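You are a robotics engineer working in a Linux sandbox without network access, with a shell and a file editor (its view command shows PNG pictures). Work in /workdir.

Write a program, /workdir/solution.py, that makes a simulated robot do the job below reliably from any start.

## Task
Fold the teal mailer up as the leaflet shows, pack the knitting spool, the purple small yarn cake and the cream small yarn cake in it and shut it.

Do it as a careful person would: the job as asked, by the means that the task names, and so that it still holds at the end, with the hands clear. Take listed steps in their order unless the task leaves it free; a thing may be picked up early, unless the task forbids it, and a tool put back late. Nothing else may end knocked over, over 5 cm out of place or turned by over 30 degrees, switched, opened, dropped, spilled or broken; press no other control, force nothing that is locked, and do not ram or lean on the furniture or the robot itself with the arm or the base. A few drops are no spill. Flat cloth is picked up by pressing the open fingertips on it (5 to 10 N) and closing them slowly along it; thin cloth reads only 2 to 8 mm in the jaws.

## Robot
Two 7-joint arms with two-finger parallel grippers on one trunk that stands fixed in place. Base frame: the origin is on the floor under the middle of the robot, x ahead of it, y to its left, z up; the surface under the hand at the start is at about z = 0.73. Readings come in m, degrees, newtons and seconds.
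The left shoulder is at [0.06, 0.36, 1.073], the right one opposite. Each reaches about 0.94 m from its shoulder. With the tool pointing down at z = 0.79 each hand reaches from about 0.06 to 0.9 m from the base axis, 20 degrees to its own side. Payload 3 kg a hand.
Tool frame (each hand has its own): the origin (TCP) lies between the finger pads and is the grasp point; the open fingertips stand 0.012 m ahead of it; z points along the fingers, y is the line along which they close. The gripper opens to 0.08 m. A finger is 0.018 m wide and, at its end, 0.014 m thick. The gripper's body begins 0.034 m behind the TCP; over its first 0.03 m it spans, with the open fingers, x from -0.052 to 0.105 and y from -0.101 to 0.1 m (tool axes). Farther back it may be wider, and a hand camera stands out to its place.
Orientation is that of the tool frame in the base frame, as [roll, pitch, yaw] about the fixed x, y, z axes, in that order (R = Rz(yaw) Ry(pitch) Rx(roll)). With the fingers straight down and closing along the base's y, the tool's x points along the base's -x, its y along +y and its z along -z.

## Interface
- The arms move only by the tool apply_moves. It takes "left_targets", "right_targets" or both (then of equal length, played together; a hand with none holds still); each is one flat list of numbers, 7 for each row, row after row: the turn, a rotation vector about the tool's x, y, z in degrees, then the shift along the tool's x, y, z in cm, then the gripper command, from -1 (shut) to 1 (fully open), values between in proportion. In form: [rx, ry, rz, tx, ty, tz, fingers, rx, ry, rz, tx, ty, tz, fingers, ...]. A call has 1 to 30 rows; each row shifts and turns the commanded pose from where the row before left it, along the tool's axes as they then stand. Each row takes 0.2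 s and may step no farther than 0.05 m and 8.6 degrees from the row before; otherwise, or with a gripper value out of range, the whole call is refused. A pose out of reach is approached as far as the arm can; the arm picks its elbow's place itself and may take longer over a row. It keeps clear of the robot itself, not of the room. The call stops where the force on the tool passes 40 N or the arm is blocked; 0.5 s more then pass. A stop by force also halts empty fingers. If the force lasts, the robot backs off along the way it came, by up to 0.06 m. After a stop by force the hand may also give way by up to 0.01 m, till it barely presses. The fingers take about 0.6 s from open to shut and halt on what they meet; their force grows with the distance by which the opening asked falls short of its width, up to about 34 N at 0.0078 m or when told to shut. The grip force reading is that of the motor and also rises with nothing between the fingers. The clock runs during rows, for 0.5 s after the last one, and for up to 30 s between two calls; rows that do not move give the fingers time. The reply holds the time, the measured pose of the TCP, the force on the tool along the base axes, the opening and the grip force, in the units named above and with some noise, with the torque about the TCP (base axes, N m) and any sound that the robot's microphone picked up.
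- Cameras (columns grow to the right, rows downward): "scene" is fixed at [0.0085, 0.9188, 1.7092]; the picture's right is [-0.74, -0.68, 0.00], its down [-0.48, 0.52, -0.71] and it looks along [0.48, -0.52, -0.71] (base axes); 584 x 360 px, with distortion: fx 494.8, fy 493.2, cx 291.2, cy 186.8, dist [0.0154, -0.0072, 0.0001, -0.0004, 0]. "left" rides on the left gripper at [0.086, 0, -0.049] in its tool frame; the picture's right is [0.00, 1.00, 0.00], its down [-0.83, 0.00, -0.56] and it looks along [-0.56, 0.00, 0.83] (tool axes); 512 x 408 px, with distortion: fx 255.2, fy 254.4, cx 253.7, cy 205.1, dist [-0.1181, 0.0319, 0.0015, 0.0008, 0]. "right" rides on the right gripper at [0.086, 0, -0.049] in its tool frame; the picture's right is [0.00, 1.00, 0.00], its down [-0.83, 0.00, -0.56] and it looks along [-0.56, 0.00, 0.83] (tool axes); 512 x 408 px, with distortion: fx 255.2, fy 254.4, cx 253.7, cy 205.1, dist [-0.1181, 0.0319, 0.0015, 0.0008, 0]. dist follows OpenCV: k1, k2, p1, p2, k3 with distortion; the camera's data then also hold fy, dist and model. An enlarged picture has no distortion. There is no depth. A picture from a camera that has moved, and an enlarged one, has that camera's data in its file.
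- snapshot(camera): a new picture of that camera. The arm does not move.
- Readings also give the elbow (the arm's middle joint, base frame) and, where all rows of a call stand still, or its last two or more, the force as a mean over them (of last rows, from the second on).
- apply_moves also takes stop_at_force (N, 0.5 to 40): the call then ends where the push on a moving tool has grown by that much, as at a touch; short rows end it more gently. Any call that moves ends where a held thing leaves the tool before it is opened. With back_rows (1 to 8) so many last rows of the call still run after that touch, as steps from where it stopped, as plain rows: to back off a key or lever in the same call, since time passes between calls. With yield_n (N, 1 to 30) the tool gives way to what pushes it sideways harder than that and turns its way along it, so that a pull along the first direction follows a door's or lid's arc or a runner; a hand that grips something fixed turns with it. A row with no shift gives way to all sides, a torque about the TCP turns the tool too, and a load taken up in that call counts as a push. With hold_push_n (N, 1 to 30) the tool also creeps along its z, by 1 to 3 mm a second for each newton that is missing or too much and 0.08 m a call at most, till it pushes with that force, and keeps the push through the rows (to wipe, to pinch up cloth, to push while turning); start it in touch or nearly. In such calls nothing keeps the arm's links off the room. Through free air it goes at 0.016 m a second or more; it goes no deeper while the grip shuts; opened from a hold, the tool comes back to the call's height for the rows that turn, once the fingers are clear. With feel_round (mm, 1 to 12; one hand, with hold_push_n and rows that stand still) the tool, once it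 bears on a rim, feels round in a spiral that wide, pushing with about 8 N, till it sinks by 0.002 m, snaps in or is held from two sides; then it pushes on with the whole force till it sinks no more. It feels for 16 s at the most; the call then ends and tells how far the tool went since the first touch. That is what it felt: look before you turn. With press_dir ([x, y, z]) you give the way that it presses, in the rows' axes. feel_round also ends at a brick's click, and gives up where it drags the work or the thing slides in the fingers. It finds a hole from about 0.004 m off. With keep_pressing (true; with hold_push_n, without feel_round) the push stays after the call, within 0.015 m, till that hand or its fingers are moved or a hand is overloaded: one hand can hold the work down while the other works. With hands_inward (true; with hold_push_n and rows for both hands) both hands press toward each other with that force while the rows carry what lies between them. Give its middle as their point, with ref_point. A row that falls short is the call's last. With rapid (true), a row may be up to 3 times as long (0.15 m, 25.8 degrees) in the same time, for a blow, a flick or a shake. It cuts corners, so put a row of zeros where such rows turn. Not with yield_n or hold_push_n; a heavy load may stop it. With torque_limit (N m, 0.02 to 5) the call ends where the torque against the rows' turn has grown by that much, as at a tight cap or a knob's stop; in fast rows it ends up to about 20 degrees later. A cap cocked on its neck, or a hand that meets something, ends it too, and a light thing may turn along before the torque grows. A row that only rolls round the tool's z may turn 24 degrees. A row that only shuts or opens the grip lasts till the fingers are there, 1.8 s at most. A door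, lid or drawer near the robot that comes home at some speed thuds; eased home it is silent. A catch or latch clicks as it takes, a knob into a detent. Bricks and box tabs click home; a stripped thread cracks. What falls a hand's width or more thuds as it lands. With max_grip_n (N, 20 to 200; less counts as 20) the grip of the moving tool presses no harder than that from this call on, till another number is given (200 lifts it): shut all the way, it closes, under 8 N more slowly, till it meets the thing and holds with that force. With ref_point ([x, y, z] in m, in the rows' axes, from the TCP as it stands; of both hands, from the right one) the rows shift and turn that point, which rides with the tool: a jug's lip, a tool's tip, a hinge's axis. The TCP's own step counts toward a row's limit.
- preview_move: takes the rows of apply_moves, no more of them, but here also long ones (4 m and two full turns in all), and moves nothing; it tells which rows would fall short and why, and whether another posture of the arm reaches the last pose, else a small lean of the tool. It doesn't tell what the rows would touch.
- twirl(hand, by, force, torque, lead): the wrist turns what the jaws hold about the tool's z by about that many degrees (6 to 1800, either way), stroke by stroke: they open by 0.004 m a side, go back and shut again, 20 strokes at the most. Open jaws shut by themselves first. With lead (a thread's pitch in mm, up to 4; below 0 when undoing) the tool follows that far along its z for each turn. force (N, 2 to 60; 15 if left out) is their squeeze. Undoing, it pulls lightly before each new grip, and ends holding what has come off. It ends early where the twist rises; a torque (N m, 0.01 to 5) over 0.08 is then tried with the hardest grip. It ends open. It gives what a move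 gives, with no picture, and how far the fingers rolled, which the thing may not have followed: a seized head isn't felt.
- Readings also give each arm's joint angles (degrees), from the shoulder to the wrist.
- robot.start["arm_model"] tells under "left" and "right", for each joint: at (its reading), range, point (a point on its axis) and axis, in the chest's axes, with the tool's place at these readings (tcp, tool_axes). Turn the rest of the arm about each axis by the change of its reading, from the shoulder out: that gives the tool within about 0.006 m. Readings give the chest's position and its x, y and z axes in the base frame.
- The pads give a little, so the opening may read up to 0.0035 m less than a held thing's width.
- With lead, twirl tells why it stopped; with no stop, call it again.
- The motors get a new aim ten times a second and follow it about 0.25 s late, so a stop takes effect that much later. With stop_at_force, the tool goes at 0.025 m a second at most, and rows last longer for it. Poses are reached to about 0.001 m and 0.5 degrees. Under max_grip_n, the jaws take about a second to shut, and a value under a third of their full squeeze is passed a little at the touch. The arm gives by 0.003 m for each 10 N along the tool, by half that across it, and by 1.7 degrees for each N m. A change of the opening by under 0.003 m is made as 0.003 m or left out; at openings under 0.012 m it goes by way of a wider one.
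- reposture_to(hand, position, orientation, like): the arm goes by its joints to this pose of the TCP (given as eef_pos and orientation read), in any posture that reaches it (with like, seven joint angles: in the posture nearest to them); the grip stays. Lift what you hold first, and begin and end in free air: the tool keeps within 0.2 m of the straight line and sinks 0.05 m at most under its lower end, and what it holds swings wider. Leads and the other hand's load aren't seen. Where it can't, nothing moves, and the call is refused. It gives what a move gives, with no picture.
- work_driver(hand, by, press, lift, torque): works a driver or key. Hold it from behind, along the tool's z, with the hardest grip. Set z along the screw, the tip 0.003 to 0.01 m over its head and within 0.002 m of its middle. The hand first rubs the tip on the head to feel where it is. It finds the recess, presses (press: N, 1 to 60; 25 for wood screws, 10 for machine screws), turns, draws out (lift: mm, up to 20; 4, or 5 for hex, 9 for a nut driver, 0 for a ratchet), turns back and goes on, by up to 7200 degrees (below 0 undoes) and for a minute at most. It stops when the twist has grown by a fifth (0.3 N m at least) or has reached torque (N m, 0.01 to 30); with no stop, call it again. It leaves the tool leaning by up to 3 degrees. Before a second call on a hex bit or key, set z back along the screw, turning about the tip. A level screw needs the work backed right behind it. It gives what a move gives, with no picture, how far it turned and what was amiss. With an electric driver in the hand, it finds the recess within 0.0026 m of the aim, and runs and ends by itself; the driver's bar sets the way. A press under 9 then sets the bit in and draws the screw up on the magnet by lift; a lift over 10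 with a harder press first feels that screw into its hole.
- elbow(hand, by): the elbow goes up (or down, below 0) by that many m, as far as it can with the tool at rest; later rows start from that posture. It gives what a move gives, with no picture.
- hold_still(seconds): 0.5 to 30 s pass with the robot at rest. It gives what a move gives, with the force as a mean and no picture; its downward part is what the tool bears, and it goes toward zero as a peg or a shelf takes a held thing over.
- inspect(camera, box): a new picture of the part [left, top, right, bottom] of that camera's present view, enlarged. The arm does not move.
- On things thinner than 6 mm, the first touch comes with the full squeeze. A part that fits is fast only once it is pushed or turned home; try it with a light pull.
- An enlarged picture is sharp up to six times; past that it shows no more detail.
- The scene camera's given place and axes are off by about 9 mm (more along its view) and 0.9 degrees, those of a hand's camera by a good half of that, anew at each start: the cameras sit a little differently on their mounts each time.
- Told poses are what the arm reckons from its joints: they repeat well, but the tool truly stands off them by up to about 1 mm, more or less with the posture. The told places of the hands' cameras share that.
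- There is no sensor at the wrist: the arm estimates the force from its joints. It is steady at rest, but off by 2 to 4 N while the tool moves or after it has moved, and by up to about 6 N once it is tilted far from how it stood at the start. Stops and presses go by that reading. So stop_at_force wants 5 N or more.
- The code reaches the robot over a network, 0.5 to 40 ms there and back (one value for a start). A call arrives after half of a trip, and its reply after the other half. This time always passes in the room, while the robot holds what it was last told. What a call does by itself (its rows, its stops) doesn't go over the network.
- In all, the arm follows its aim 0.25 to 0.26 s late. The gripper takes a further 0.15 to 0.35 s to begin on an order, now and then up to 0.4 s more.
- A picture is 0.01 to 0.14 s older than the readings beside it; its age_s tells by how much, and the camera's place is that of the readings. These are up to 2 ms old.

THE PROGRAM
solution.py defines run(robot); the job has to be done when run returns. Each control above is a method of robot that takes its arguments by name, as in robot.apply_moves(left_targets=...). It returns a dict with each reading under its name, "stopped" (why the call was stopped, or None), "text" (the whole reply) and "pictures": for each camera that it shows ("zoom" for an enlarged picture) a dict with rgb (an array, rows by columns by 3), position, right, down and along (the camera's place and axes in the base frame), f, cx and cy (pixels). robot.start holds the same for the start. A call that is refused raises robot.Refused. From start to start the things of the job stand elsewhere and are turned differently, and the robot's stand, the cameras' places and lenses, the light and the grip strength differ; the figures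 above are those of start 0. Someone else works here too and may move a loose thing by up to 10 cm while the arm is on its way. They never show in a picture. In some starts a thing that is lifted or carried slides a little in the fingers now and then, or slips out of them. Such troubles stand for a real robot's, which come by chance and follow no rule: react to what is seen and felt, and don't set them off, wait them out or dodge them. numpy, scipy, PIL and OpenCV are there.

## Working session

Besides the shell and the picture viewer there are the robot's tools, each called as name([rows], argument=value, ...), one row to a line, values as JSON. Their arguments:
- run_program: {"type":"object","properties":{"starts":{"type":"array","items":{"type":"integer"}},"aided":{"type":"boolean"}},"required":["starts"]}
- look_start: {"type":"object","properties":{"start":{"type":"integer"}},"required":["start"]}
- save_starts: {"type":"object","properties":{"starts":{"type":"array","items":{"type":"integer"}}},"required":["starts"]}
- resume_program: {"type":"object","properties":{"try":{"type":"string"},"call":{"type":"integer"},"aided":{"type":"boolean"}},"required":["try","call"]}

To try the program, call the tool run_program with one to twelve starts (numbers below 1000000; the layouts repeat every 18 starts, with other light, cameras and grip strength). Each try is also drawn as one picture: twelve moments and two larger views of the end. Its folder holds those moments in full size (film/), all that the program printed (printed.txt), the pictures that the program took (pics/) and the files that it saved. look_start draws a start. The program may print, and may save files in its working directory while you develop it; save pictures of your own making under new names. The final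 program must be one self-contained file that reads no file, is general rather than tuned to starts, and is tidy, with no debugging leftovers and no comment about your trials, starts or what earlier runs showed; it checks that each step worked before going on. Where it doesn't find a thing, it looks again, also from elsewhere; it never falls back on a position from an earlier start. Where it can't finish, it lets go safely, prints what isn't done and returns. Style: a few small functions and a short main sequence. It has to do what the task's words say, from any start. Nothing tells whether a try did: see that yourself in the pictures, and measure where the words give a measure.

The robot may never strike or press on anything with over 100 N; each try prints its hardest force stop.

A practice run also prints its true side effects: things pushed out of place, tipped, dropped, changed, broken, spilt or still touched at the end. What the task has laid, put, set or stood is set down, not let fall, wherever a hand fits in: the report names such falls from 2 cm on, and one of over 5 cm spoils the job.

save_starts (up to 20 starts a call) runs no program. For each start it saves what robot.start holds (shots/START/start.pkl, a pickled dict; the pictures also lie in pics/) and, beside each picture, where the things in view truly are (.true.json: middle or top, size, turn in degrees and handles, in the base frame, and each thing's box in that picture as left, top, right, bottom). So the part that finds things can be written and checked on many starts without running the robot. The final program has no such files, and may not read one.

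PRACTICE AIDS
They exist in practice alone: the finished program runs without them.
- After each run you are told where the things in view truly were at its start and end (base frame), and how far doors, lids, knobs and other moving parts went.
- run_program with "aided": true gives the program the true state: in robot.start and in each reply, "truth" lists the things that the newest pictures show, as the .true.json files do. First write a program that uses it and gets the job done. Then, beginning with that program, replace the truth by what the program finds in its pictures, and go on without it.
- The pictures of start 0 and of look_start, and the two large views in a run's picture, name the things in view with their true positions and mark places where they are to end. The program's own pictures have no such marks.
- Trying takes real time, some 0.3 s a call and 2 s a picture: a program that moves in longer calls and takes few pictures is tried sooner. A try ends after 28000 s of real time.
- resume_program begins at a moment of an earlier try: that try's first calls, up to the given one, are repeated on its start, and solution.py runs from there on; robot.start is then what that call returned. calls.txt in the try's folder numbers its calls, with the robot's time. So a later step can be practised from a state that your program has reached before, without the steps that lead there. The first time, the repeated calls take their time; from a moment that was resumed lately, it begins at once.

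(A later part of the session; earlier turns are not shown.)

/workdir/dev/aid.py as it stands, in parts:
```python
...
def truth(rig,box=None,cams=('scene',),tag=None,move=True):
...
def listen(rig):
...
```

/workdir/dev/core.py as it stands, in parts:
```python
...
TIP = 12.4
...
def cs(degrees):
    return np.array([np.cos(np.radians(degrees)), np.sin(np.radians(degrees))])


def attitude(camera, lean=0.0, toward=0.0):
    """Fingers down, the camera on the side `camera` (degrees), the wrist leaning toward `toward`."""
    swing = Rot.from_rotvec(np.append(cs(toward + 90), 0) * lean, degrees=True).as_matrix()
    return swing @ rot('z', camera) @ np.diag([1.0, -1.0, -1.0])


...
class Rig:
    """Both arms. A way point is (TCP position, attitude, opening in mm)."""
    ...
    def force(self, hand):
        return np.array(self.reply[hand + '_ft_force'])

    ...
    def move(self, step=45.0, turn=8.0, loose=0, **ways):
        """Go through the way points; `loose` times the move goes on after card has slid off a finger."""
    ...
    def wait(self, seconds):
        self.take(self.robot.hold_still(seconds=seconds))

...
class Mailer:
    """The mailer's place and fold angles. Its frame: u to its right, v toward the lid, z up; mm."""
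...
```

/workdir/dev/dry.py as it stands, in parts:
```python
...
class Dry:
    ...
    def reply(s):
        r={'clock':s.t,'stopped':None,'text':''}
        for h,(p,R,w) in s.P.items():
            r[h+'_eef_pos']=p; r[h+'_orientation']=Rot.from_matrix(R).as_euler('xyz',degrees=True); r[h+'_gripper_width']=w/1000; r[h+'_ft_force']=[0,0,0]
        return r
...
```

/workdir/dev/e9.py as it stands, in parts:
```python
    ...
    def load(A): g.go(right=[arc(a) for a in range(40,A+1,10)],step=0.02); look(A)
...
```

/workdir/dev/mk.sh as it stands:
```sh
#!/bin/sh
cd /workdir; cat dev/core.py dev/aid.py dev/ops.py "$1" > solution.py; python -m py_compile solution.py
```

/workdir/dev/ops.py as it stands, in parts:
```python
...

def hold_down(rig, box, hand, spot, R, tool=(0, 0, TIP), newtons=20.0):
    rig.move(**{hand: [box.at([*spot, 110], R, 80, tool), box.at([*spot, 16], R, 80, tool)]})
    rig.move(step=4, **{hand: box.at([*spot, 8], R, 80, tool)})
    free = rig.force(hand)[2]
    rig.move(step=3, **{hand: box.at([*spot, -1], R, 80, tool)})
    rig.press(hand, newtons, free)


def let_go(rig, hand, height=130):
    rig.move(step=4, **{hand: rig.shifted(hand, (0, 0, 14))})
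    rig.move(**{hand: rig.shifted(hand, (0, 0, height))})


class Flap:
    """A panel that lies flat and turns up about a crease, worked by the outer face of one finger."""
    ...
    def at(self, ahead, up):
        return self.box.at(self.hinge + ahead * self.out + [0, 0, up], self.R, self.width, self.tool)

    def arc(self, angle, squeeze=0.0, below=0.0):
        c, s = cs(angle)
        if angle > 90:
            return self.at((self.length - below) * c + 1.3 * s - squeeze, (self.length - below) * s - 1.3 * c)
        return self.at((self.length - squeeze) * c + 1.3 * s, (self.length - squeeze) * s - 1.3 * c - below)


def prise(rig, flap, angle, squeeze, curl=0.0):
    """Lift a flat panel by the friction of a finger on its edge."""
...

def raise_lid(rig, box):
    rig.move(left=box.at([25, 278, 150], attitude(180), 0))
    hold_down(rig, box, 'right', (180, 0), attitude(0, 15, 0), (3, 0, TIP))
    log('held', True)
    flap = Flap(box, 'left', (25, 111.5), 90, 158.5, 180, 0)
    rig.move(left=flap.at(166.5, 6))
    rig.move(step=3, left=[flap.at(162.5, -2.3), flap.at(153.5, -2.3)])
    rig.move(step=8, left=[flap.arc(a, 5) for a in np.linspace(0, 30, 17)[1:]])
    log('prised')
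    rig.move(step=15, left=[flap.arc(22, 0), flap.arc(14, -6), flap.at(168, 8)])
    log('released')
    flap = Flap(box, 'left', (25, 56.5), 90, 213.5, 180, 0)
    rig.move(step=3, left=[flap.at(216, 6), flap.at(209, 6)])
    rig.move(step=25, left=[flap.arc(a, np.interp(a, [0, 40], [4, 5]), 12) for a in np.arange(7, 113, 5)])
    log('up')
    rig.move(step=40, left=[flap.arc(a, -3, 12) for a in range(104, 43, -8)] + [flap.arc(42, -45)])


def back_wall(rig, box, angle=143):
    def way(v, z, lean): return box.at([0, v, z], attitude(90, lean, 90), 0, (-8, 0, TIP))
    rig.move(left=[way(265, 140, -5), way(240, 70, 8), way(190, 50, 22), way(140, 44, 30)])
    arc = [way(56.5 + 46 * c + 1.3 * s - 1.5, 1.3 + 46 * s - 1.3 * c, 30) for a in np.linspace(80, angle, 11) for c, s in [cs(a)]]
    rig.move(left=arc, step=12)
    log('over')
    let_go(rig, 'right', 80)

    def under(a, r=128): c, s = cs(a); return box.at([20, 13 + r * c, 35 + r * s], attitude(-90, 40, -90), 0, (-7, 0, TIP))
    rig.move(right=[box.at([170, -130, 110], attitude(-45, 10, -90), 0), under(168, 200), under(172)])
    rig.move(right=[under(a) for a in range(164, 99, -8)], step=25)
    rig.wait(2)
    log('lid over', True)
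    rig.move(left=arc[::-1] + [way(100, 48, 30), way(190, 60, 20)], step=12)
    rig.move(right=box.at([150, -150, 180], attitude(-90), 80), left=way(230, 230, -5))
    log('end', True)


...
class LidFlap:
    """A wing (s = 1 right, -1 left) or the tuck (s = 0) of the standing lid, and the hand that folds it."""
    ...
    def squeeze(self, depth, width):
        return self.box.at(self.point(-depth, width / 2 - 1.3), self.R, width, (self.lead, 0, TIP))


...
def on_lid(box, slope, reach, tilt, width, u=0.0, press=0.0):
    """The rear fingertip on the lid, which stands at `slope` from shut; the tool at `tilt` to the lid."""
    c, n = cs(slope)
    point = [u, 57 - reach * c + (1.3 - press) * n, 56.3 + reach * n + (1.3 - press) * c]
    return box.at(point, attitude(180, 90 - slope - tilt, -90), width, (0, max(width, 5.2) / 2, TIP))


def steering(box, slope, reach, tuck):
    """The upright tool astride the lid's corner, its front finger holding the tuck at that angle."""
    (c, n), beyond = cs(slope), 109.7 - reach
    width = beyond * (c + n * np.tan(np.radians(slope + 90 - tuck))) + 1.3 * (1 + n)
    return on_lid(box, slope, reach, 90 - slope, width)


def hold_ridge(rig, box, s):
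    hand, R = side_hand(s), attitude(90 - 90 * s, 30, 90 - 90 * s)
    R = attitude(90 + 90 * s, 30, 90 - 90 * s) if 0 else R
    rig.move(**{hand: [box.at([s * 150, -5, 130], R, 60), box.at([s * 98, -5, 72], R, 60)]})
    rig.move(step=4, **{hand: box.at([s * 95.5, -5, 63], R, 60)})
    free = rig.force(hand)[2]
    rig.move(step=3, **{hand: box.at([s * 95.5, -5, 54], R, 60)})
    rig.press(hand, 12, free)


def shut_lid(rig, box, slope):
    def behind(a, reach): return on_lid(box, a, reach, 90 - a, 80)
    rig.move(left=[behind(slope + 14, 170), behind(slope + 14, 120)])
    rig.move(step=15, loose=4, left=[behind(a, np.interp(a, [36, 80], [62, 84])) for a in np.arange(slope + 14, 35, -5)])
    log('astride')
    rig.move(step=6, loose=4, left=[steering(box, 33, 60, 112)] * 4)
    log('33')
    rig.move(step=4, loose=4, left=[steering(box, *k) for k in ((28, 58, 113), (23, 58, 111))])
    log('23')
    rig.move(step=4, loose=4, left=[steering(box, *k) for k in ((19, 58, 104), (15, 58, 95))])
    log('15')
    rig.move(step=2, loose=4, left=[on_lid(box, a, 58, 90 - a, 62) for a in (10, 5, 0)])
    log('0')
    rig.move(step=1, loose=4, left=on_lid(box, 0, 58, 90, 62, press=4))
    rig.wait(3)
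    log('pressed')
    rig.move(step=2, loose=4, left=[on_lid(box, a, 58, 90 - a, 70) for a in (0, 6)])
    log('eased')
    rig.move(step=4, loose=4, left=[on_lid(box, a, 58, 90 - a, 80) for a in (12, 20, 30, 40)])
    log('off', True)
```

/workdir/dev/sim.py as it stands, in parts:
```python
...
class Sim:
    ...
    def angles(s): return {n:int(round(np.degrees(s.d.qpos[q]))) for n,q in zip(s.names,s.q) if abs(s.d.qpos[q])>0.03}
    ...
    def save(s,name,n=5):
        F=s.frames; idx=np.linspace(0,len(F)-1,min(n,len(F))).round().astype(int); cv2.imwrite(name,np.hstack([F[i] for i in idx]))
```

View /workdir/runs/042_start0/film.png

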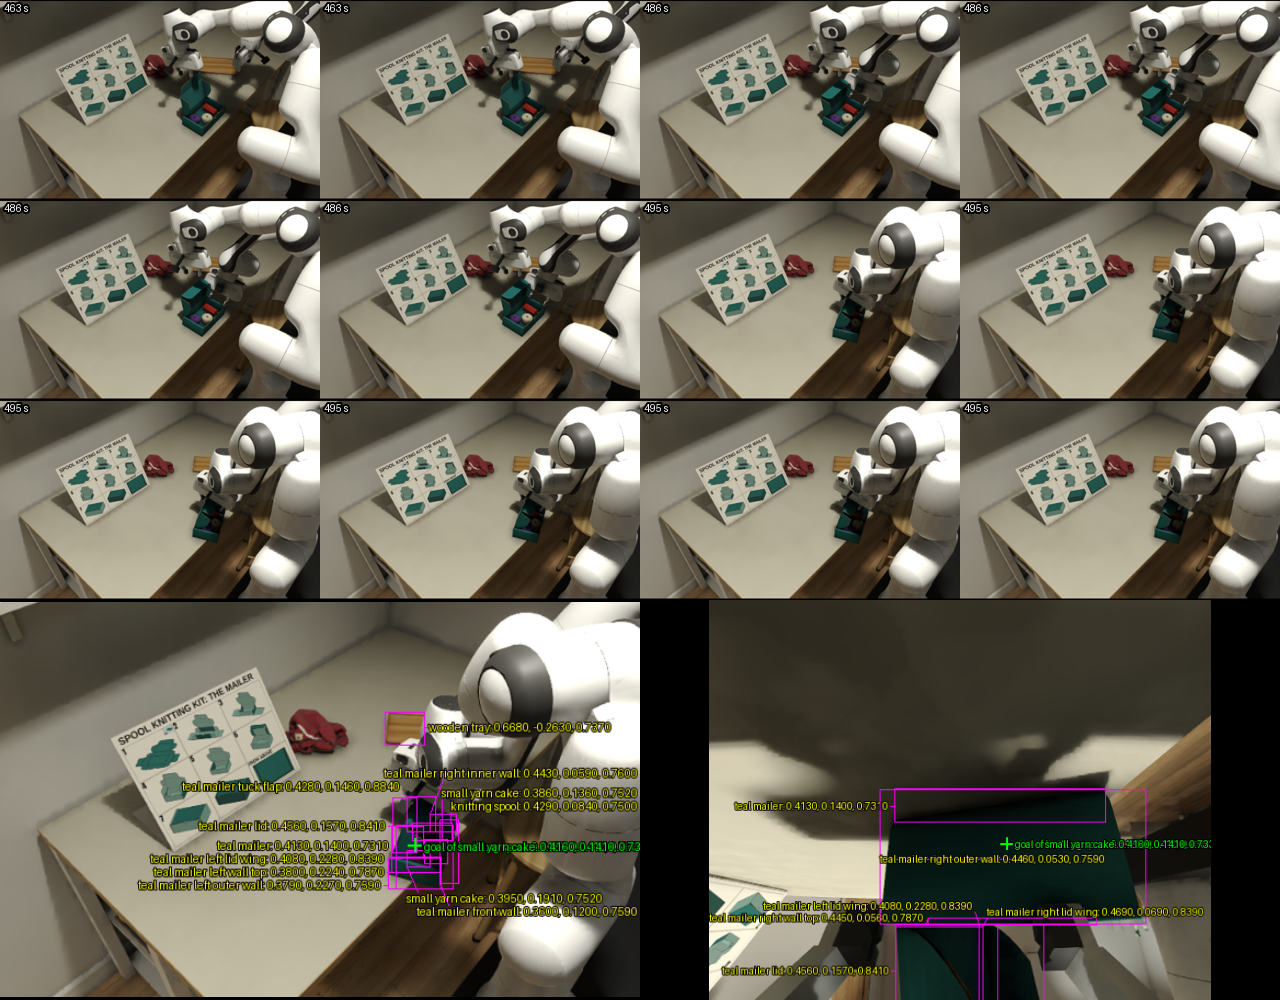

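```bash
cd /workdir && python - <<'E'
s=open('dev/ops.py').read()
i=s.index('def hold_ridge')
s=s[:i]+'''def shut_lid(rig, box, slope):
    rig.move(step=15, turn=6, left=[on_lid(box, a, 72, 0, 0) for a in np.linspace(slope, 36, 13)])
    log('swung')
    print(rig.reply['left_joint angles'] if 'left_joint angles' in rig.reply else rig.reply.keys())
    rig.move(step=6, turn=5, loose=4, left=[on_lid(box, 36, 72, 0, 14)] * 3 + [on_lid(box, 36, r, t, w) for r, t, w in ((72, 15, 22), (70, 30, 34), (66, 45, 44), (62, 54, 52))])
    log('astride')
    rig.move(step=4, loose=4, left=[steering(box, *k) for k in ((33, 60, 112), (28, 58, 113), (23, 58, 111))])
    log('23')
    rig.move(step=4, loose=4, left=[steering(box, *k) for k in ((19, 58, 104), (15, 58, 95))])
    log('15')
    rig.move(step=2, loose=4, left=[on_lid(box, a, 58, 90 - a, 62) for a in (10, 5, 0)])
    log('0')
    rig.move(step=1, loose=4, left=on_lid(box, 0, 58, 90, 62, press=4))
    rig.wait(3)
    log('pressed')
    rig.move(step=2, loose=4, left=[on_lid(box, a, 58, 90 - a, 70) for a in (0, 6)])
    log('eased')
    rig.move(step=4, loose=4, left=[on_lid(box, a, 58, 90 - a, 80) for a in (12, 20, 30, 40)])
    log('off', True)
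'''
open('dev/ops.py','w').write(s)
E
cat > dev/r1.py <<'E'
def run(robot):
    global log
    rig=Rig(robot); listen(rig); B=Mailer((0.463,0.131),-88.9)
    def log(tag,move=False): truth(rig,B,cams=('scene','left','right'),tag=tag,move=move)
    f=LidFlap(B,0,73)
    rig.move(loose=4,left=[f.squeeze(d,w) for d,w in np.linspace((20,42),(38,16),6)])
    rig.move(loose=4,left=[f.squeeze(38,0)]*6)
    rig.move(right=B.at([230,-25,110],attitude(0),80))
    shut_lid(rig,B,107)
E
dev/mk.sh dev/r1.py
```

```text
(no output)
```

resume_program(try="runs/040_start0", call=379, aided=true)

```text
start 0: the program ran to its end; ended at 498 s after 36 calls; force stops 0; side effects: none; picture: runs/043_start0/film.png
truly, at the start (base frame, m): teal mailer middle [0.548, 0.198, 0.731], turned -66.0 degrees; knitting spool middle [0.736, -0.217, 0.751], turned 124.0 degrees; teal mailer inside top [0.552, 0.2, 0.733], turned -66.0 degrees; small yarn cake middle [0.661, -0.253, 0.753], turned -56.0 degrees; small yarn cake middle [0.604, -0.321, 0.753], turned -16.0 degrees; wooden tray middle [0.668, -0.263, 0.737], turned 124.0 degrees; teal mailer back wall middle [0.625, 0.233, 0.731], turned to -0.0 degrees (shut 90.0, open 0.0); teal mailer lid middle [0.7, 0.266, 0.731], turned to -0.0 degrees (shut 90.0, open 0.0); teal mailer left back ear middle [0.577, 0.337, 0.731], turned to 0.0 degrees (shut 90.0, open 0.0); teal mailer left lid wing middle [0.66, 0.36, 0.731], turned to 0.0 degrees (shut 90.0, open 0.0); teal mailer left outer wall middle [0.499, 0.309, 0.731], turned to -0.0 degrees (shut 90.0, open 0.0); teal mailer right back ear middle [0.67, 0.127, 0.731], turned to 0.0 degrees (shut 90.0, open 0.0); teal mailer right lid wing middle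 [0.743, 0.173, 0.731], turned to 0.0 degrees (shut 90.0, open 0.0); teal mailer left wall top middle [0.486, 0.337, 0.731], turned to 0.0 degrees (shut 90.0, open 0.0); teal mailer tuck flap middle [0.772, 0.298, 0.731], turned to -0.0 degrees (shut 90.0, open 0.0); teal mailer right outer wall middle [0.597, 0.088, 0.731], turned to -0.0 degrees (shut 90.0, open 0.0)
truly, at the end (base frame, m): teal mailer middle [0.46, 0.129, 0.731], turned -89.0 degrees; teal mailer lid middle [0.46, 0.129, 0.784], turned to 91.3 degrees (shut 90.0, open 0.0); teal mailer tuck flap middle [0.409, 0.128, 0.758], turned to 96.0 degrees (shut 90.0, open 0.0); teal mailer front wall middle [0.403, 0.128, 0.759], turned to 89.5 degrees (shut 90.0, open 0.0); teal mailer left wall top middle [0.458, 0.219, 0.787], turned to 89.5 degrees (shut 90.0, open 0.0); teal mailer right wall top middle [0.462, 0.039, 0.787], turned to 89.7 degrees (shut 90.0, open 0.0); teal mailer back wall middle [0.516, 0.13, 0.759], turned to 91.2 degrees (shut 90.0, open 0.0); teal mailer left lid wing middle [0.458, 0.211, 0.764], turned to 88.9 degrees (shut 90.0, open 0.0); teal mailer right lid wing middle [0.462, 0.047, 0.764], turned to 89.7 degrees (shut 90.0, open 0.0); teal mailer left inner wall middle [0.458, 0.215, 0.76], turned to 89.8 degrees (shut 90.0, open 0.0); teal mailer left front ear middle [0.426, 0.218, 0.758], turned to 89.5 degrees (shut 90.0, open 0.0); teal mailer right inner wall middle [0.462, 0.042, 0.76], turned to 89.6 degrees (shut 90.0, open 0.0); teal mailer left outer wall middle [0.458, 0.222, 0.759], turned to 89.5 degrees (shut 90.0, open 0.0); teal mailer right outer wall middle [0.462, 0.035, 0.759], turned to 89.5 degrees (shut 90.0, open 0.0); wooden tray middle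 [0.668, -0.263, 0.737], turned 124.0 degrees
truly, parts that move: teal mailer back wall turns from 90 (shut) to 0 (open) degrees: -0 at the start, -0 to 91.4 on the way, 91.2 at the end; teal mailer lid turns from 90 (shut) to 0 (open) degrees: -0 at the start, -17.6 to 91.4 on the way, 91.3 at the end; teal mailer left back ear turns from 90 (shut) to 0 (open) degrees: 0 at the start, 0 to 0 on the way, 0 at the end; teal mailer left lid wing turns from 90 (shut) to 0 (open) degrees: 0 at the start, 0 to 88.9 on the way, 88.9 at the end; teal mailer left outer wall turns from 90 (shut) to 0 (open) degrees: -0 at the start, -0 to 89.5 on the way, 89.5 at the end; teal mailer right back ear turns from 90 (shut) to 0 (open) degrees: 0 at the start, 0 to 0 on the way, 0 at the end; teal mailer right lid wing turns from 90 (shut) to 0 (open) degrees: 0 at the start, 0 to 90 on the way, 89.7 at the end; teal mailer left wall top turns from 90 (shut) to 0 (open) degrees: 0 at the start, 0 to 89.5 on the way, 89.5 at the end
>> swung t 478.8 ([0.47, 0.13, 0.733], -88.0, 1) bw=91.4 fw=90.0 lfe=89.5 liw=89.7 llw=87.8 low=89.5 lwt=89.5 lid=54.1 rfe=89.5 riw=89.6 rlw=90.0 rwt=89.7 tf=172.0 F [-2.   1.2  2.3] [-0.7 -0.1 -0.2] w 6.9 79.9
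[45.6, 12.5, -8.2, 149.8, -130.5, 40.0, 75.1]
>> astride t 482.2 ([0.463, 0.129, 0.731], -89.0, 0) lid=51.8 row=89.5 tf=108.8 F [-0.3  0.7  4.6] [-0.8  0.  -0.2] w 52.6 79.9
>> 23 t 483.8 ([0.462, 0.129, 0.731], -89.0, 0) lid=61.4 tf=120.2 F [-0.9 -1.6 10.1] [-0.6  0.  -0.3] w 49.6 79.9
>> 15 t 485.2 ([0.462, 0.129, 0.731], -89.0, 0) lid=71.2 tf=108.5 F [-2.2 -0.4  7.1] [-0.8  0.  -0.1] w 54.5 79.9
>> 0 t 487.9 ([0.46, 0.129, 0.731], -89.0, 0) llw=88.8 lid=89.2 tf=97.0 F [-2.3 -2.4  4.9] [-1.1  0.3 -0.5] w 62.7 79.9
>> pressed t 492.8 ([0.46, 0.129, 0.731], -89.0, 0) lid=91.4 F [-4.5 -4.4 10.5] [-1.1  0.3 -0.5] w 62.4 79.9
>> eased t 494.8 ([0.46, 0.129, 0.731], -89.0, 0) tf=96.0 F [-1.5  0.5 -1.2] [-0.7  0.3 -0.5] w 70.3 79.9
>> off t 497.6 ([0.46, 0.129, 0.731], -88.9, 0)  F [-0.8 -2.6 -0.6] [-0.7  0.5 -0.7] w 79.9 79.9
```

View /workdir/runs/043_start0/film.png

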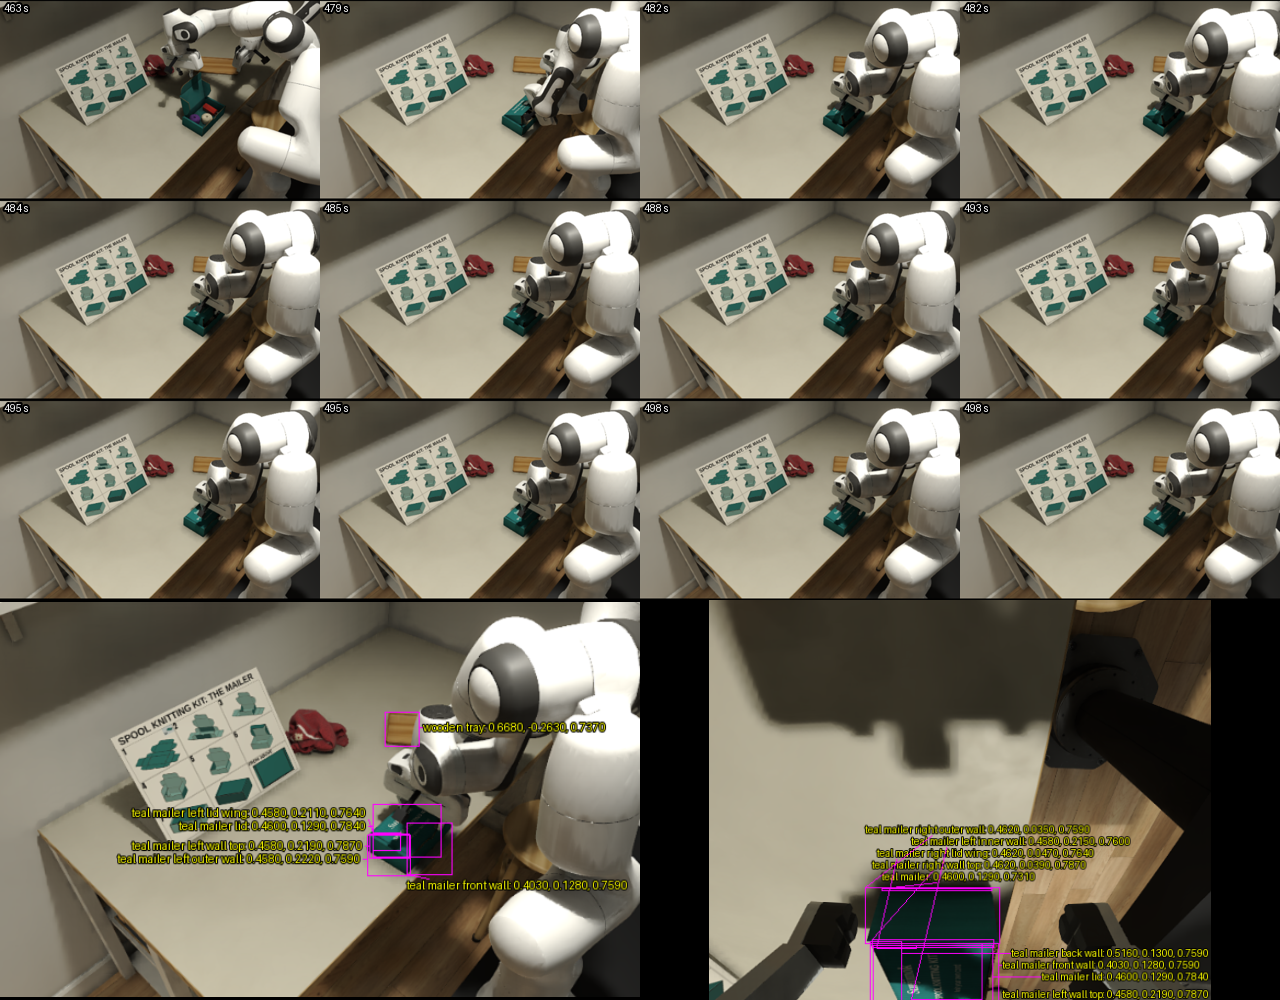

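```bash
cd /workdir && cp dev/ops.py dev/ops_043.py && python - <<'E'
s=open('dev/ops.py').read()
i=s.index('def raise_lid'); j=s.index('def back_wall')
s=s[:i]+'''def prise_lid(rig, box):
    rig.move(left=box.at([25, 278, 150], attitude(180), 0))
    hold_down(rig, box, 'right', (20, 88), attitude(-90, 20, -90), (8, 0, TIP))
    log('held', True)
    flap = Flap(box, 'left', (25, 111.5), 90, 158.5, 180, 0)
    prise(rig, flap, 38, 5.5, 2)
    let_go(rig, 'right')


def raise_lid(rig, box):
    hold_down(rig, box, 'right', (180, 0), attitude(0, 15, 0), (3, 0, TIP))
    log('held', True)
    flap = Flap(box, 'left', (25, 56.5), 90, 213.5, 180, 0)
    tip = np.array([55, 0]) + 158.5 * cs(box.angles['lid'])
    start = np.degrees(np.arctan2(tip[1], tip[0]))
    rig.move(step=15, left=[flap.arc(start, -20, 12)])
    rig.move(step=4, left=[flap.arc(start, 8, 12)])
    log('touch')
    rig.move(step=20, left=[flap.arc(a, np.interp(a, [20, 60], [10, 7]), 12) for a in np.arange(start + 4, 113, 5)])
    log('up')
    rig.move(step=40, left=[flap.arc(a, -3, 12) for a in range(104, 43, -8)] + [flap.arc(42, -45)])
    log('released')


'''+s[j:]
open('dev/ops.py','w').write(s)
E
cat > dev/r1.py <<'E'
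def run(robot):
    global log
    rig=Rig(robot); listen(rig); B=truth(rig,cams=('scene','left'),tag='start')
    def log(tag,move=False): truth(rig,B,cams=('scene','left'),tag=tag,move=move)
    prise_lid(rig,B); log('set',True)
    raise_lid(rig,B)
    back_wall(rig,B)
E
dev/mk.sh dev/r1.py
```

```text
(no output)
```

resume_program(try="runs/026_start2", call=37, aided=true)

```text
start 2: the program crashed; ended at 66 s after 6 calls; force stops 0; side effects: kit box back is still touched; picture: runs/044_start2/film.png
truly, at the start (base frame, m): teal mailer middle [0.661, 0.242, 0.731], turned -68.0 degrees; knitting spool middle [0.803, -0.108, 0.751], turned 97.0 degrees; teal mailer inside top [0.665, 0.244, 0.733], turned -68.0 degrees; small yarn cake middle [0.721, -0.106, 0.753], turned -83.0 degrees; small yarn cake middle [0.639, -0.14, 0.753], turned -43.0 degrees; teal mailer front wall middle [0.584, 0.21, 0.731], turned to 0.0 degrees (shut 90.0, open 0.0); teal mailer left front ear middle [0.541, 0.317, 0.731], turned to -0.0 degrees (shut 90.0, open 0.0); teal mailer right front ear middle [0.628, 0.105, 0.731], turned to -0.0 degrees (shut 90.0, open 0.0); wooden tray middle [0.722, -0.118, 0.737], turned 97.0 degrees; teal mailer left outer wall middle [0.615, 0.354, 0.731], turned to -0.0 degrees (shut 90.0, open 0.0); teal mailer left wall top middle [0.603, 0.383, 0.731], turned to 0.0 degrees (shut 90.0, open 0.0); teal mailer right outer wall middle [0.707, 0.131, 0.731], turned to -0.0 degrees (shut 90.0, open 0.0); teal mailer left inner wall middle [0.591, 0.411, 0.731], turned to 0.0 degrees (shut 90.0, open 0.0); teal mailer right wall top middle [0.719, 0.102, 0.731], turned to 0.0 degrees (shut 90.0, open 0.0);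 teal mailer back wall middle [0.739, 0.275, 0.731], turned to -0.0 degrees (shut 90.0, open 0.0); teal mailer left back ear middle [0.693, 0.38, 0.731], turned to 0.0 degrees (shut 90.0, open 0.0)
truly, at the end (base frame, m): teal mailer middle [0.6, 0.184, 0.732], turned -49.0 degrees; knitting spool middle [0.803, -0.108, 0.751], turned 97.0 degrees; teal mailer inside top [0.603, 0.186, 0.733], turned -49.0 degrees; small yarn cake middle [0.639, -0.14, 0.753], turned -43.0 degrees; teal mailer back wall middle [0.664, 0.239, 0.731], turned to -0.0 degrees (shut 90.0, open 0.0); teal mailer lid middle [0.725, 0.294, 0.732], turned to 0.0 degrees (shut 90.0, open 0.0); teal mailer right back ear middle [0.738, 0.152, 0.732], turned to 0.0 degrees (shut 90.0, open 0.0); teal mailer right lid wing middle [0.794, 0.218, 0.732], turned to 0.0 degrees (shut 90.0, open 0.0); teal mailer left back ear middle [0.587, 0.324, 0.732], turned to 0.0 degrees (shut 90.0, open 0.0); teal mailer right outer wall middle [0.68, 0.093, 0.732], turned to 0.1 degrees (shut 90.0, open 0.0); teal mailer left lid wing middle [0.659, 0.371, 0.732], turned to 0.1 degrees (shut 90.0, open 0.0); teal mailer front wall middle [0.555, 0.144, 0.759], turned to 82.7 degrees (shut 90.0, open 0.0); teal mailer tuck flap middle [0.785, 0.345, 0.732], turned to -0.0 degrees (shut 90.0, open 0.0); teal mailer right wall top middle [0.7, 0.07, 0.732], turned to 0.0 degrees (shut 90.0, open 0.0); teal mailer left outer wall middle [0.52, 0.275, 0.732], turned to 0.5 degrees (shut 90.0, open 0.0); teal mailer right front ear middle [0.631, 0.058, 0.757], turned to -0.7 degrees (shut 90.0, open 0.0)
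truly, parts that move: teal mailer front wall turns from 90 (shut) to 0 (open) degrees: 0 at the start, 0 to 141.6 on the way, 82.7 at the end; teal mailer left front ear turns from 90 (shut) to 0 (open) degrees: -0 at the start, -14.4 to -0 on the way, -0.7 at the end; teal mailer right front ear turns from 90 (shut) to 0 (open) degrees: -0 at the start, -14.4 to -0 on the way, -0.7 at the end; teal mailer left outer wall turns from 90 (shut) to 0 (open) degrees: -0 at the start, -0 to 0.5 on the way, 0.5 at the end; teal mailer left wall top turns from 90 (shut) to 0 (open) degrees: 0 at the start, 0 to 0.1 on the way, 0.1 at the end; teal mailer right outer wall turns from 90 (shut) to 0 (open) degrees: -0 at the start, -0 to 0.5 on the way, 0.1 at the end; teal mailer left inner wall turns from 90 (shut) to 0 (open) degrees: 0 at the start, 0 to 0 on the way, -0 at the end; teal mailer right wall top turns from 90 (shut) to 0 (open) degrees: 0 at the start, 0 to 0 on the way, 0 at the end
>> start t 56.8 ([0.6, 0.184, 0.731], -48.7, 0) fw=82.7 F [1.6 0.7 1.6] [-0.7 -0.8  0. ] w 80.0 80.0
Traceback (most recent call last):
  File "solution.py", line 557, in run
    prise_lid(rig,B); log('set',True)
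    ~~~~~~~~~^^^^^^^
  File "solution.py", line 264, in prise_lid
    hold_down(rig, box, 'right', (20, 88), attitude(-90, 20, -90), (8, 0, TIP))
    ~~~~~~~~~^^^^^^^^^^^^^^^^^^^^^^^^^^^^^^^^^^^^^^^^^^^^^^^^^^^^^^^^^^^^^^^^^^
  File "solution.py", line 200, in hold_down
    rig.move(step=3, **{hand: box.at([*spot, -1], R, 80, tool)})
    ~~~~~~~~^^^^^^^^^^^^^^^^^^^^^^^^^^^^^^^^^^^^^^^^^^^^^^^^^^^^
  File "solution.py", line 102, in move
    raise Trouble(why)
<run_path>.Trouble: right hand out of reach, approached as far as the arm can: row 3 (row 3: the arm is stretched; short by 0.004 m and 0.0 degrees)
```

```bash
cd /workdir && python - <<'E'
s=open('dev/ops.py').read()
s=s.replace("""def hold_down(rig, box, hand, spot, R, tool=(0, 0, TIP), newtons=20.0):
    rig.move(**{hand: [box.at([*spot, 110], R, 80, tool), box.at([*spot, 16], R, 80, tool)]})
    rig.move(step=4, **{hand: box.at([*spot, 8], R, 80, tool)})
    free = rig.force(hand)[2]
    rig.move(step=3, **{hand: box.at([*spot, -1], R, 80, tool)})""","""def hold_down(rig, box, hand, spot, R, tool=(0, 0, TIP), newtons=20.0, width=80):
    rig.move(**{hand: [box.at([*spot, 110], R, width, tool), box.at([*spot, 16], R, width, tool)]})
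    rig.move(step=4, **{hand: box.at([*spot, 8], R, width, tool)})
    free = rig.force(hand)[2]
    rig.move(step=3, **{hand: box.at([*spot, -1], R, width, tool)})""")
s=s.replace("hold_down(rig, box, 'right', (20, 88), attitude(-90, 20, -90), (8, 0, TIP))","hold_down(rig, box, 'right', (15, 82), attitude(60, 32, -120), (-8, 0, TIP), width=45)")
s=s.replace("rig.move(left=box.at([25, 278, 150], attitude(180), 0))","rig.move(left=box.at([-10, 278, 150], attitude(180), 0))")
s=s.replace("Flap(box, 'left', (25, 111.5), 90, 158.5, 180, 0)","Flap(box, 'left', (-10, 111.5), 90, 158.5, 180, 0)")
open('dev/ops.py','w').write(s)
E
dev/mk.sh dev/r1.py
```

```text
(no output)
```

resume_program(try="runs/026_start2", call=37, aided=true)

```text
start 2: the program ran to its end; ended at 131 s after 58 calls; force stops 0; side effects: none; picture: runs/045_start2/film.png
truly, at the start (base frame, m): teal mailer middle [0.661, 0.242, 0.731], turned -68.0 degrees; knitting spool middle [0.803, -0.108, 0.751], turned 97.0 degrees; teal mailer inside top [0.665, 0.244, 0.733], turned -68.0 degrees; small yarn cake middle [0.721, -0.106, 0.753], turned -83.0 degrees; small yarn cake middle [0.639, -0.14, 0.753], turned -43.0 degrees; teal mailer front wall middle [0.584, 0.21, 0.731], turned to 0.0 degrees (shut 90.0, open 0.0); teal mailer left front ear middle [0.541, 0.317, 0.731], turned to -0.0 degrees (shut 90.0, open 0.0); teal mailer right front ear middle [0.628, 0.105, 0.731], turned to -0.0 degrees (shut 90.0, open 0.0); wooden tray middle [0.722, -0.118, 0.737], turned 97.0 degrees; teal mailer left outer wall middle [0.615, 0.354, 0.731], turned to -0.0 degrees (shut 90.0, open 0.0); teal mailer left wall top middle [0.603, 0.383, 0.731], turned to 0.0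 degrees (shut 90.0, open 0.0); teal mailer right outer wall middle [0.707, 0.131, 0.731], turned to -0.0 degrees (shut 90.0, open 0.0); teal mailer left inner wall middle [0.591, 0.411, 0.731], turned to 0.0 degrees (shut 90.0, open 0.0); teal mailer right wall top middle [0.719, 0.102, 0.731], turned to 0.0 degrees (shut 90.0, open 0.0); teal mailer back wall middle [0.739, 0.275, 0.731], turned to -0.0 degrees (shut 90.0, open 0.0); teal mailer left back ear middle [0.693, 0.38, 0.731], turned to 0.0 degrees (shut 90.0, open 0.0)
truly, at the end (base frame, m): teal mailer middle [0.58, 0.165, 0.732], turned -49.0 degrees; knitting spool middle [0.803, -0.108, 0.751], turned 97.0 degrees; teal mailer inside top [0.583, 0.168, 0.733], turned -49.0 degrees; small yarn cake middle [0.721, -0.106, 0.753], turned -83.0 degrees; small yarn cake middle [0.639, -0.14, 0.753], turned -43.0 degrees; teal mailer tuck flap middle [0.674, 0.248, 0.906], turned to -1.4 degrees (shut 90.0, open 0.0); teal mailer right front ear middle [0.611, 0.039, 0.757], turned to -0.7 degrees (shut 90.0, open 0.0); teal mailer lid middle [0.648, 0.225, 0.835], turned to -13.4 degrees (shut 90.0, open 0.0); teal mailer right wall top middle [0.681, 0.051, 0.732], turned to -0.1 degrees (shut 90.0, open 0.0); teal mailer right outer wall middle [0.661, 0.075, 0.732], turned to 0.0 degrees (shut 90.0, open 0.0); teal mailer right inner wall middle [0.701, 0.029, 0.732], turned to 0.1 degrees (shut 90.0, open 0.0); teal mailer front wall middle [0.535, 0.125, 0.758], turned to 82.5 degrees (shut 90.0, open 0.0); teal mailer left lid wing middle [0.581, 0.302, 0.836], turned to 0.1 degrees (shut 90.0, open 0.0); teal mailer right lid wing middle [0.716, 0.149, 0.836], turned to 0.0 degrees (shut 90.0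, open 0.0); wooden tray middle [0.722, -0.118, 0.737], turned 97.0 degrees; teal mailer right back ear middle [0.703, 0.121, 0.757], turned to -1.3 degrees (shut 90.0, open 0.0)
truly, parts that move: teal mailer front wall turns from 90 (shut) to 0 (open) degrees: 0 at the start, 0 to 82.7 on the way, 82.5 at the end; teal mailer left front ear turns from 90 (shut) to 0 (open) degrees: -0 at the start, -0.7 to -0 on the way, -0.7 at the end; teal mailer right front ear turns from 90 (shut) to 0 (open) degrees: -0 at the start, -0.7 to -0 on the way, -0.7 at the end; teal mailer left outer wall turns from 90 (shut) to 0 (open) degrees: -0 at the start, -0 to 0.5 on the way, -0 at the end; teal mailer left wall top turns from 90 (shut) to 0 (open) degrees: 0 at the start, 0 to 0.1 on the way, 0.1 at the end; teal mailer right outer wall turns from 90 (shut) to 0 (open) degrees: -0 at the start, -0.9 to 0.1 on the way, 0 at the end; teal mailer left inner wall turns from 90 (shut) to 0 (open) degrees: 0 at the start, 0 to 0 on the way, -0 at the end; teal mailer right wall top turns from 90 (shut) to 0 (open) degrees: 0 at the start, -0.2 to 0.3 on the way, -0.1 at the end
>> start t 56.8 ([0.6, 0.184, 0.731], -48.7, 0) fw=82.7 F [1.6 0.7 1.6] [-0.7 -0.8  0. ] w 80.0 80.0
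>> held t 68.3 ([0.601, 0.185, 0.732], -48.7, 0)  F [ 1.9  0.2 -1.5] [ 2.1 -5.5 17.3] w 0.0 45.0
>> prised t 77.7 ([0.601, 0.185, 0.732], -48.0, 0) lid=35.7 tf=7.4 F [ 0.2 10.4  3.7] [ 2.3 -7.9 18.8] w 0.0 45.0
>> released t 80.5 ([0.601, 0.185, 0.732], -48.0, 0) lid=10.8 tf=0.7 F [ 0.9 -1.9  0.1] [ 1.9 -7.2 19.1] w 0.0 45.0
>> set t 83.0 ([0.6, 0.184, 0.732], -48.7, 0)  F [ 0.6 -2.5 -1.3] [-0.1 -1.2 -3.1] w 0.0 45.0
>> held t 90.7 ([0.601, 0.184, 0.732], -48.7, 0)  F [ 1.2 -3.5 -0.7] [-2.2 -5.9 18. ] w 0.0 80.0
>> touch t 94.5 ([0.6, 0.183, 0.732], -48.0, 0)  F [-1.   6.4  1.5] [-1.8 -4.5 16.7] w 0.0 80.0
>> up t 99.5 ([0.6, 0.183, 0.732], -48.0, 0) bw=88.5 lid=32.7 tf=3.5 F [1.5 0.6 0.3] [-1.2 -2.9 16.7] w 0.0 80.0
>> released t 102.2 ([0.601, 0.183, 0.732], -48.0, 0) bw=37.9 lid=16.1 tf=1.5 F [ 1.1 -1.8 -1.7] [-1.4 -4.  16.6] w 0.0 80.0
>> over t 110.5 ([0.6, 0.183, 0.732], -48.0, 0) bw=137.8 lbe=-2.5 rbe=-2.5 F [0.3 6.9 6.8] [-1.1 -2.8 16.2] w 0.0 80.0
>> lid over t 123.7 ([0.598, 0.181, 0.731], -47.8, 0) bw=135.1 lid=-35.3 tf=-1.5 F [1.2 3.4 9.2] [-0.9 -0.8 -2.3] w 0.0 0.0
>> end t 131.3 ([0.58, 0.165, 0.732], -48.7, 0) lid=-13.4 rbe=-1.3 F [ 1.1 -0.7 -2. ] [-0.6 -0.3 -1.7] w 0.0 80.0
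```

```bash
cd /workdir && python - <<'E'
from PIL import Image
import glob,json
W=Image.new('RGB',(6*256,6*204))
for n in range(18):
    for k,c in enumerate(('left','right')):
        f=glob.glob(f'shots/{n}/pics/*{c}.png')[0]
        W.paste(Image.open(f).resize((256,204)),(((n%3)*2+k)*256,(n//3)*204))
W.save('v/hands.png')
for n in range(18):
    T={}
    for f in glob.glob(f'shots/{n}/pics/*.true.json'):
        d=json.load(open(f)); d=d['things'] if isinstance(d,dict) else d
        for e in d: T.setdefault(e['name'],e)
    print(n,T['teal mailer']['centre'],T['teal mailer'].get('size'),[k for k in T if 'mailer' not in k])
E
sed -n 1,60p dev/sim.py
```

```text
0 [0.548, 0.198, 0.731] [0.186, 0.113, 0.003] ['knitting spool', 'small yarn cake', 'wooden tray']
1 [0.572, 0.075, 0.731] [0.186, 0.113, 0.003] ['knitting spool', 'small yarn cake', 'wooden tray']
2 [0.661, 0.242, 0.731] [0.186, 0.113, 0.003] ['knitting spool', 'small yarn cake', 'wooden tray']
3 [0.569, 0.21, 0.731] [0.186, 0.113, 0.003] ['knitting spool', 'small yarn cake', 'wooden tray']
4 [0.525, 0.085, 0.731] [0.186, 0.113, 0.003] ['knitting spool', 'small yarn cake', 'wooden tray']
5 [0.573, 0.131, 0.731] [0.186, 0.113, 0.003] ['knitting spool', 'small yarn cake']
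6 [0.561, 0.161, 0.731] [0.186, 0.113, 0.003] ['knitting spool', 'small yarn cake']
7 [0.579, 0.201, 0.731] [0.186, 0.113, 0.003] ['knitting spool', 'small yarn cake', 'wooden tray']
8 [0.608, 0.213, 0.731] [0.186, 0.113, 0.003] ['knitting spool', 'small yarn cake', 'wooden tray']
9 [0.588, 0.118, 0.731] [0.186, 0.113, 0.003] ['knitting spool', 'small yarn cake']
10 [0.542, 0.079, 0.731] [0.186, 0.113, 0.003] ['knitting spool', 'small yarn cake', 'wooden tray']
11 [0.548, 0.238, 0.731] [0.186, 0.113, 0.003] ['knitting spool', 'small yarn cake', 'wooden tray']
12 [0.596, 0.164, 0.731] [0.186, 0.113, 0.003] ['knitting spool', 'small yarn cake', 'wooden tray']
13 [0.647, 0.132, 0.731] [0.186, 0.113, 0.003] ['knitting spool', 'small yarn cake', 'wooden tray']
14 [0.519, 0.135, 0.731] [0.186, 0.113, 0.003] ['knitting spool', 'small yarn cake', 'wooden tray']
15 [0.54, 0.154, 0.731] [0.186, 0.113, 0.003] ['knitting spool', 'small yarn cake', 'wooden tray']
16 [0.599, 0.174, 0.731] [0.186, 0.113, 0.003] ['knitting spool', 'small yarn cake', 'wooden tray']
17 [0.609, 0.22, 0.731] [0.186, 0.113, 0.003] ['knitting spool', 'small yarn cake']
"""Local stand-in: blank + two floating compliant hands. Same call interface as the robot (subset)."""
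import numpy as np, mujoco, cv2
from scipy.spatial.transform import Rotation as Rot
from scipy.spatial import ConvexHull
T=2.6
def rect(a,b,c,d): return [(a,c),(b,c),(b,d),(a,d)]
def panels():
    # name,parent,origin(mm, flat mailer frame),axis,polygon(flat frame),crease length
    P=[('base',None,(0,0),None,rect(-93.4,93.4,-56.5,56.5),0)]
    P.append(('front wall','base',(0,-56.5),(-1,0,0),rect(-90.5,90.5,-111,-56.5),181))
    P.append(('back wall','base',(0,56.5),(1,0,0),rect(-90.5,90.5,56.5,111.5),181))
    P.append(('lid','back wall',(0,111.5),(1,0,0),rect(-82,82,111.5,221.2),164))
    P.append(('tuck flap','lid',(0,221.2),(1,0,0),[(-77.5,221.2),(77.5,221.2),(77.5,250),(72,264),(57,270),(-57,270),(-72,264),(-77.5,250)],155))
    for s,n in((1,'right'),(-1,'left')):
        m=lambda Q:[(s*a,b) for a,b in Q]; ax=(0,-s,0)
        for t,w in((-1,'front'),(1,'back')):
            P.append((f'{n} {w} ear',f'{w} wall',(s*90,t*85),ax,[(s*a,t*b) for a,b in[(90,59.5),(139,59.5),(142,62.5),(142,95),(116,109),(90,110)]],50))
        P.append((f'{n} outer wall','base',(s*93.4,0),ax,m(rect(93.4,148.3,-58,58)),113))
        P.append((f'{n} wall top',f'{n} outer wall',(s*148.3,0),ax,m(rect(148.3,155,-54,54)),108))
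        P.append((f'{n} inner wall',f'{n} wall top',(s*155,0),ax,m([(155,-54),(207.7,-51),(207.7,51),(155,54)]),108))
        P.append((f'{n} lid wing','lid',(s*81.9,165),ax,m([(81.9,114.5),(92,117.5),(100,124.5),(114,142.5),(124,163.5),(127,180),(126,196),(81.9,213.5)]),99))
    return P
def mesh(name,V): return f'<mesh name="{name}" vertex="{" ".join("%.6f"%(x/1000) for v in V for x in v)}"/>'
def sym(L): return [(sx*x,y,z) for x,y,z in L for sx in(1,-1)]
FINGER={'tip':sym([(6,0.3,12.4),(6,13,12.4),(8.6,0,10),(8.6,14,10),(6.5,14,11.6),(6.5,0,11.9),(8.7,0,-5.6),(8.7,14,-5.6)]),
 'mid':sym([(8.7,8,-5.6),(8.7,14,-5.6),(10.5,17,-22.6),(10.5,25,-22.6)]),
 'root':sym([(10.5,10,-20),(10.5,25,-22.6),(10.5,10,-34),(10.5,25,-34)])}
def box(a,b,c,d,e,f): return [(x,y,z) for x in(a,b) for y in(c,d) for z in(e,f)]
def cube(c,h,tilt): 
    R=Rot.from_euler('y',tilt,degrees=True).as_matrix(); return [np.array(c)+R@np.array(v) for v in box(-h,h,-h,h,-h,h)]
HAND={'body':sym([(x,s*y,z) for x,y,z in[(18,96,-33.6),(21,102,-42),(28,102,-85),(31,60,-100),(26,100,-100)] for s in(1,-1)]),
 'box':box(-52,-29,-14,14,-79,-39),'camera':cube((89,0,-59),13,-34),
 'stalk':[(x+dx,y,z+dz) for x,z in((25,-85),(80,-63)) for dx,dz in((2,-6),(-2,6)) for y in(-6,6)],
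 'wrist':[(50*np.cos(a),50*np.sin(a),z) for a in np.arange(12)*np.pi/6 for z in(-103,-260)]}
DOWN=np.diag([-1.,1,-1])
class Refused(Exception): pass
class Sim:
    Refused=Refused
    def __init__(s,c=(0.55,0.18),yaw=-45,mu=1.0,mu_card=0.4,mu_table=0.6,My=1.0,ratio=0.625,hard=0.15,preset=None,film=0):
        s.P=panels(); s.My=My; s.ratio=ratio; s.hard=hard; s.film=film; s.frames=[]
        A=[];D={p[0]:p for p in s.P}
        def body(p):
            n,par,o,ax,poly,L=p; po=D[par][2] if par else None
            A.append(mesh(n,[(a-o[0],b-o[1],z) for a,b in poly for z in(-T/2,T/2)]))
            if par is None: x=f'<body name="{n}" pos="{c[0]} {c[1]} {0.73+T/2000}" euler="0 0 {yaw}"><freejoint/>'
            else:
                rng='-100 100' if 'top' in n or 'inner' in n else '-150 185'
                x=f'<body name="{n}" pos="{(o[0]-po[0])/1000} {(o[1]-po[1])/1000} 0"><joint name="{n}" axis="{ax[0]} {ax[1]} 0" range="{rng}" armature="2e-5" damping="{L*1.5e-5}" solreffriction="0.004 1" solimpfriction="0.99 0.999 0.001"/>'
            x+=f'<geom name="{n}" type="mesh" mesh="{n}" density="190" friction="{mu_card}" contype="1" conaffinity="7"/>'
            return x+''.join(body(q) for q in s.P if q[1]==n)+'</body>'
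        X=body(s.P[0]); act=''
        for k,V in {**FINGER,**HAND}.items(): A.append(mesh('m'+k,V))
        for h,ct in(('left',2),('right',4)):
            att=f'contype="{ct}" conaffinity="{7-ct}" priority="2" density="0"'
            X+=f'<body name="{h}" gravcomp="1"><inertial pos="0 0 0" mass="2" diaginertia="0.02 0.02 0.02"/>'
            for i,a in enumerate(('1 0 0','0 1 0','0 0 1')):
                X+=f'<joint name="{h}{i}" type="slide" axis="{a}" frictionloss="1.2"/>'; act+=f'<position joint="{h}{i}" kp="2400" kv="140"/>'
            for i,a in enumerate(('1 0 0','0 1 0','0 0 1')):
                X+=f'<joint name="{h}{i+3}" axis="{a}"/>'; act+=f'<position joint="{h}{i+3}" kp="34" kv="1.6"/>'
            X+=f'<body name="{h}tool" quat="0 0 1 0">'+''.join(f'<geom name="{h} {k}" type="mesh" mesh="m{k}" friction="0.6" {att}/>' for k in HAND)
```

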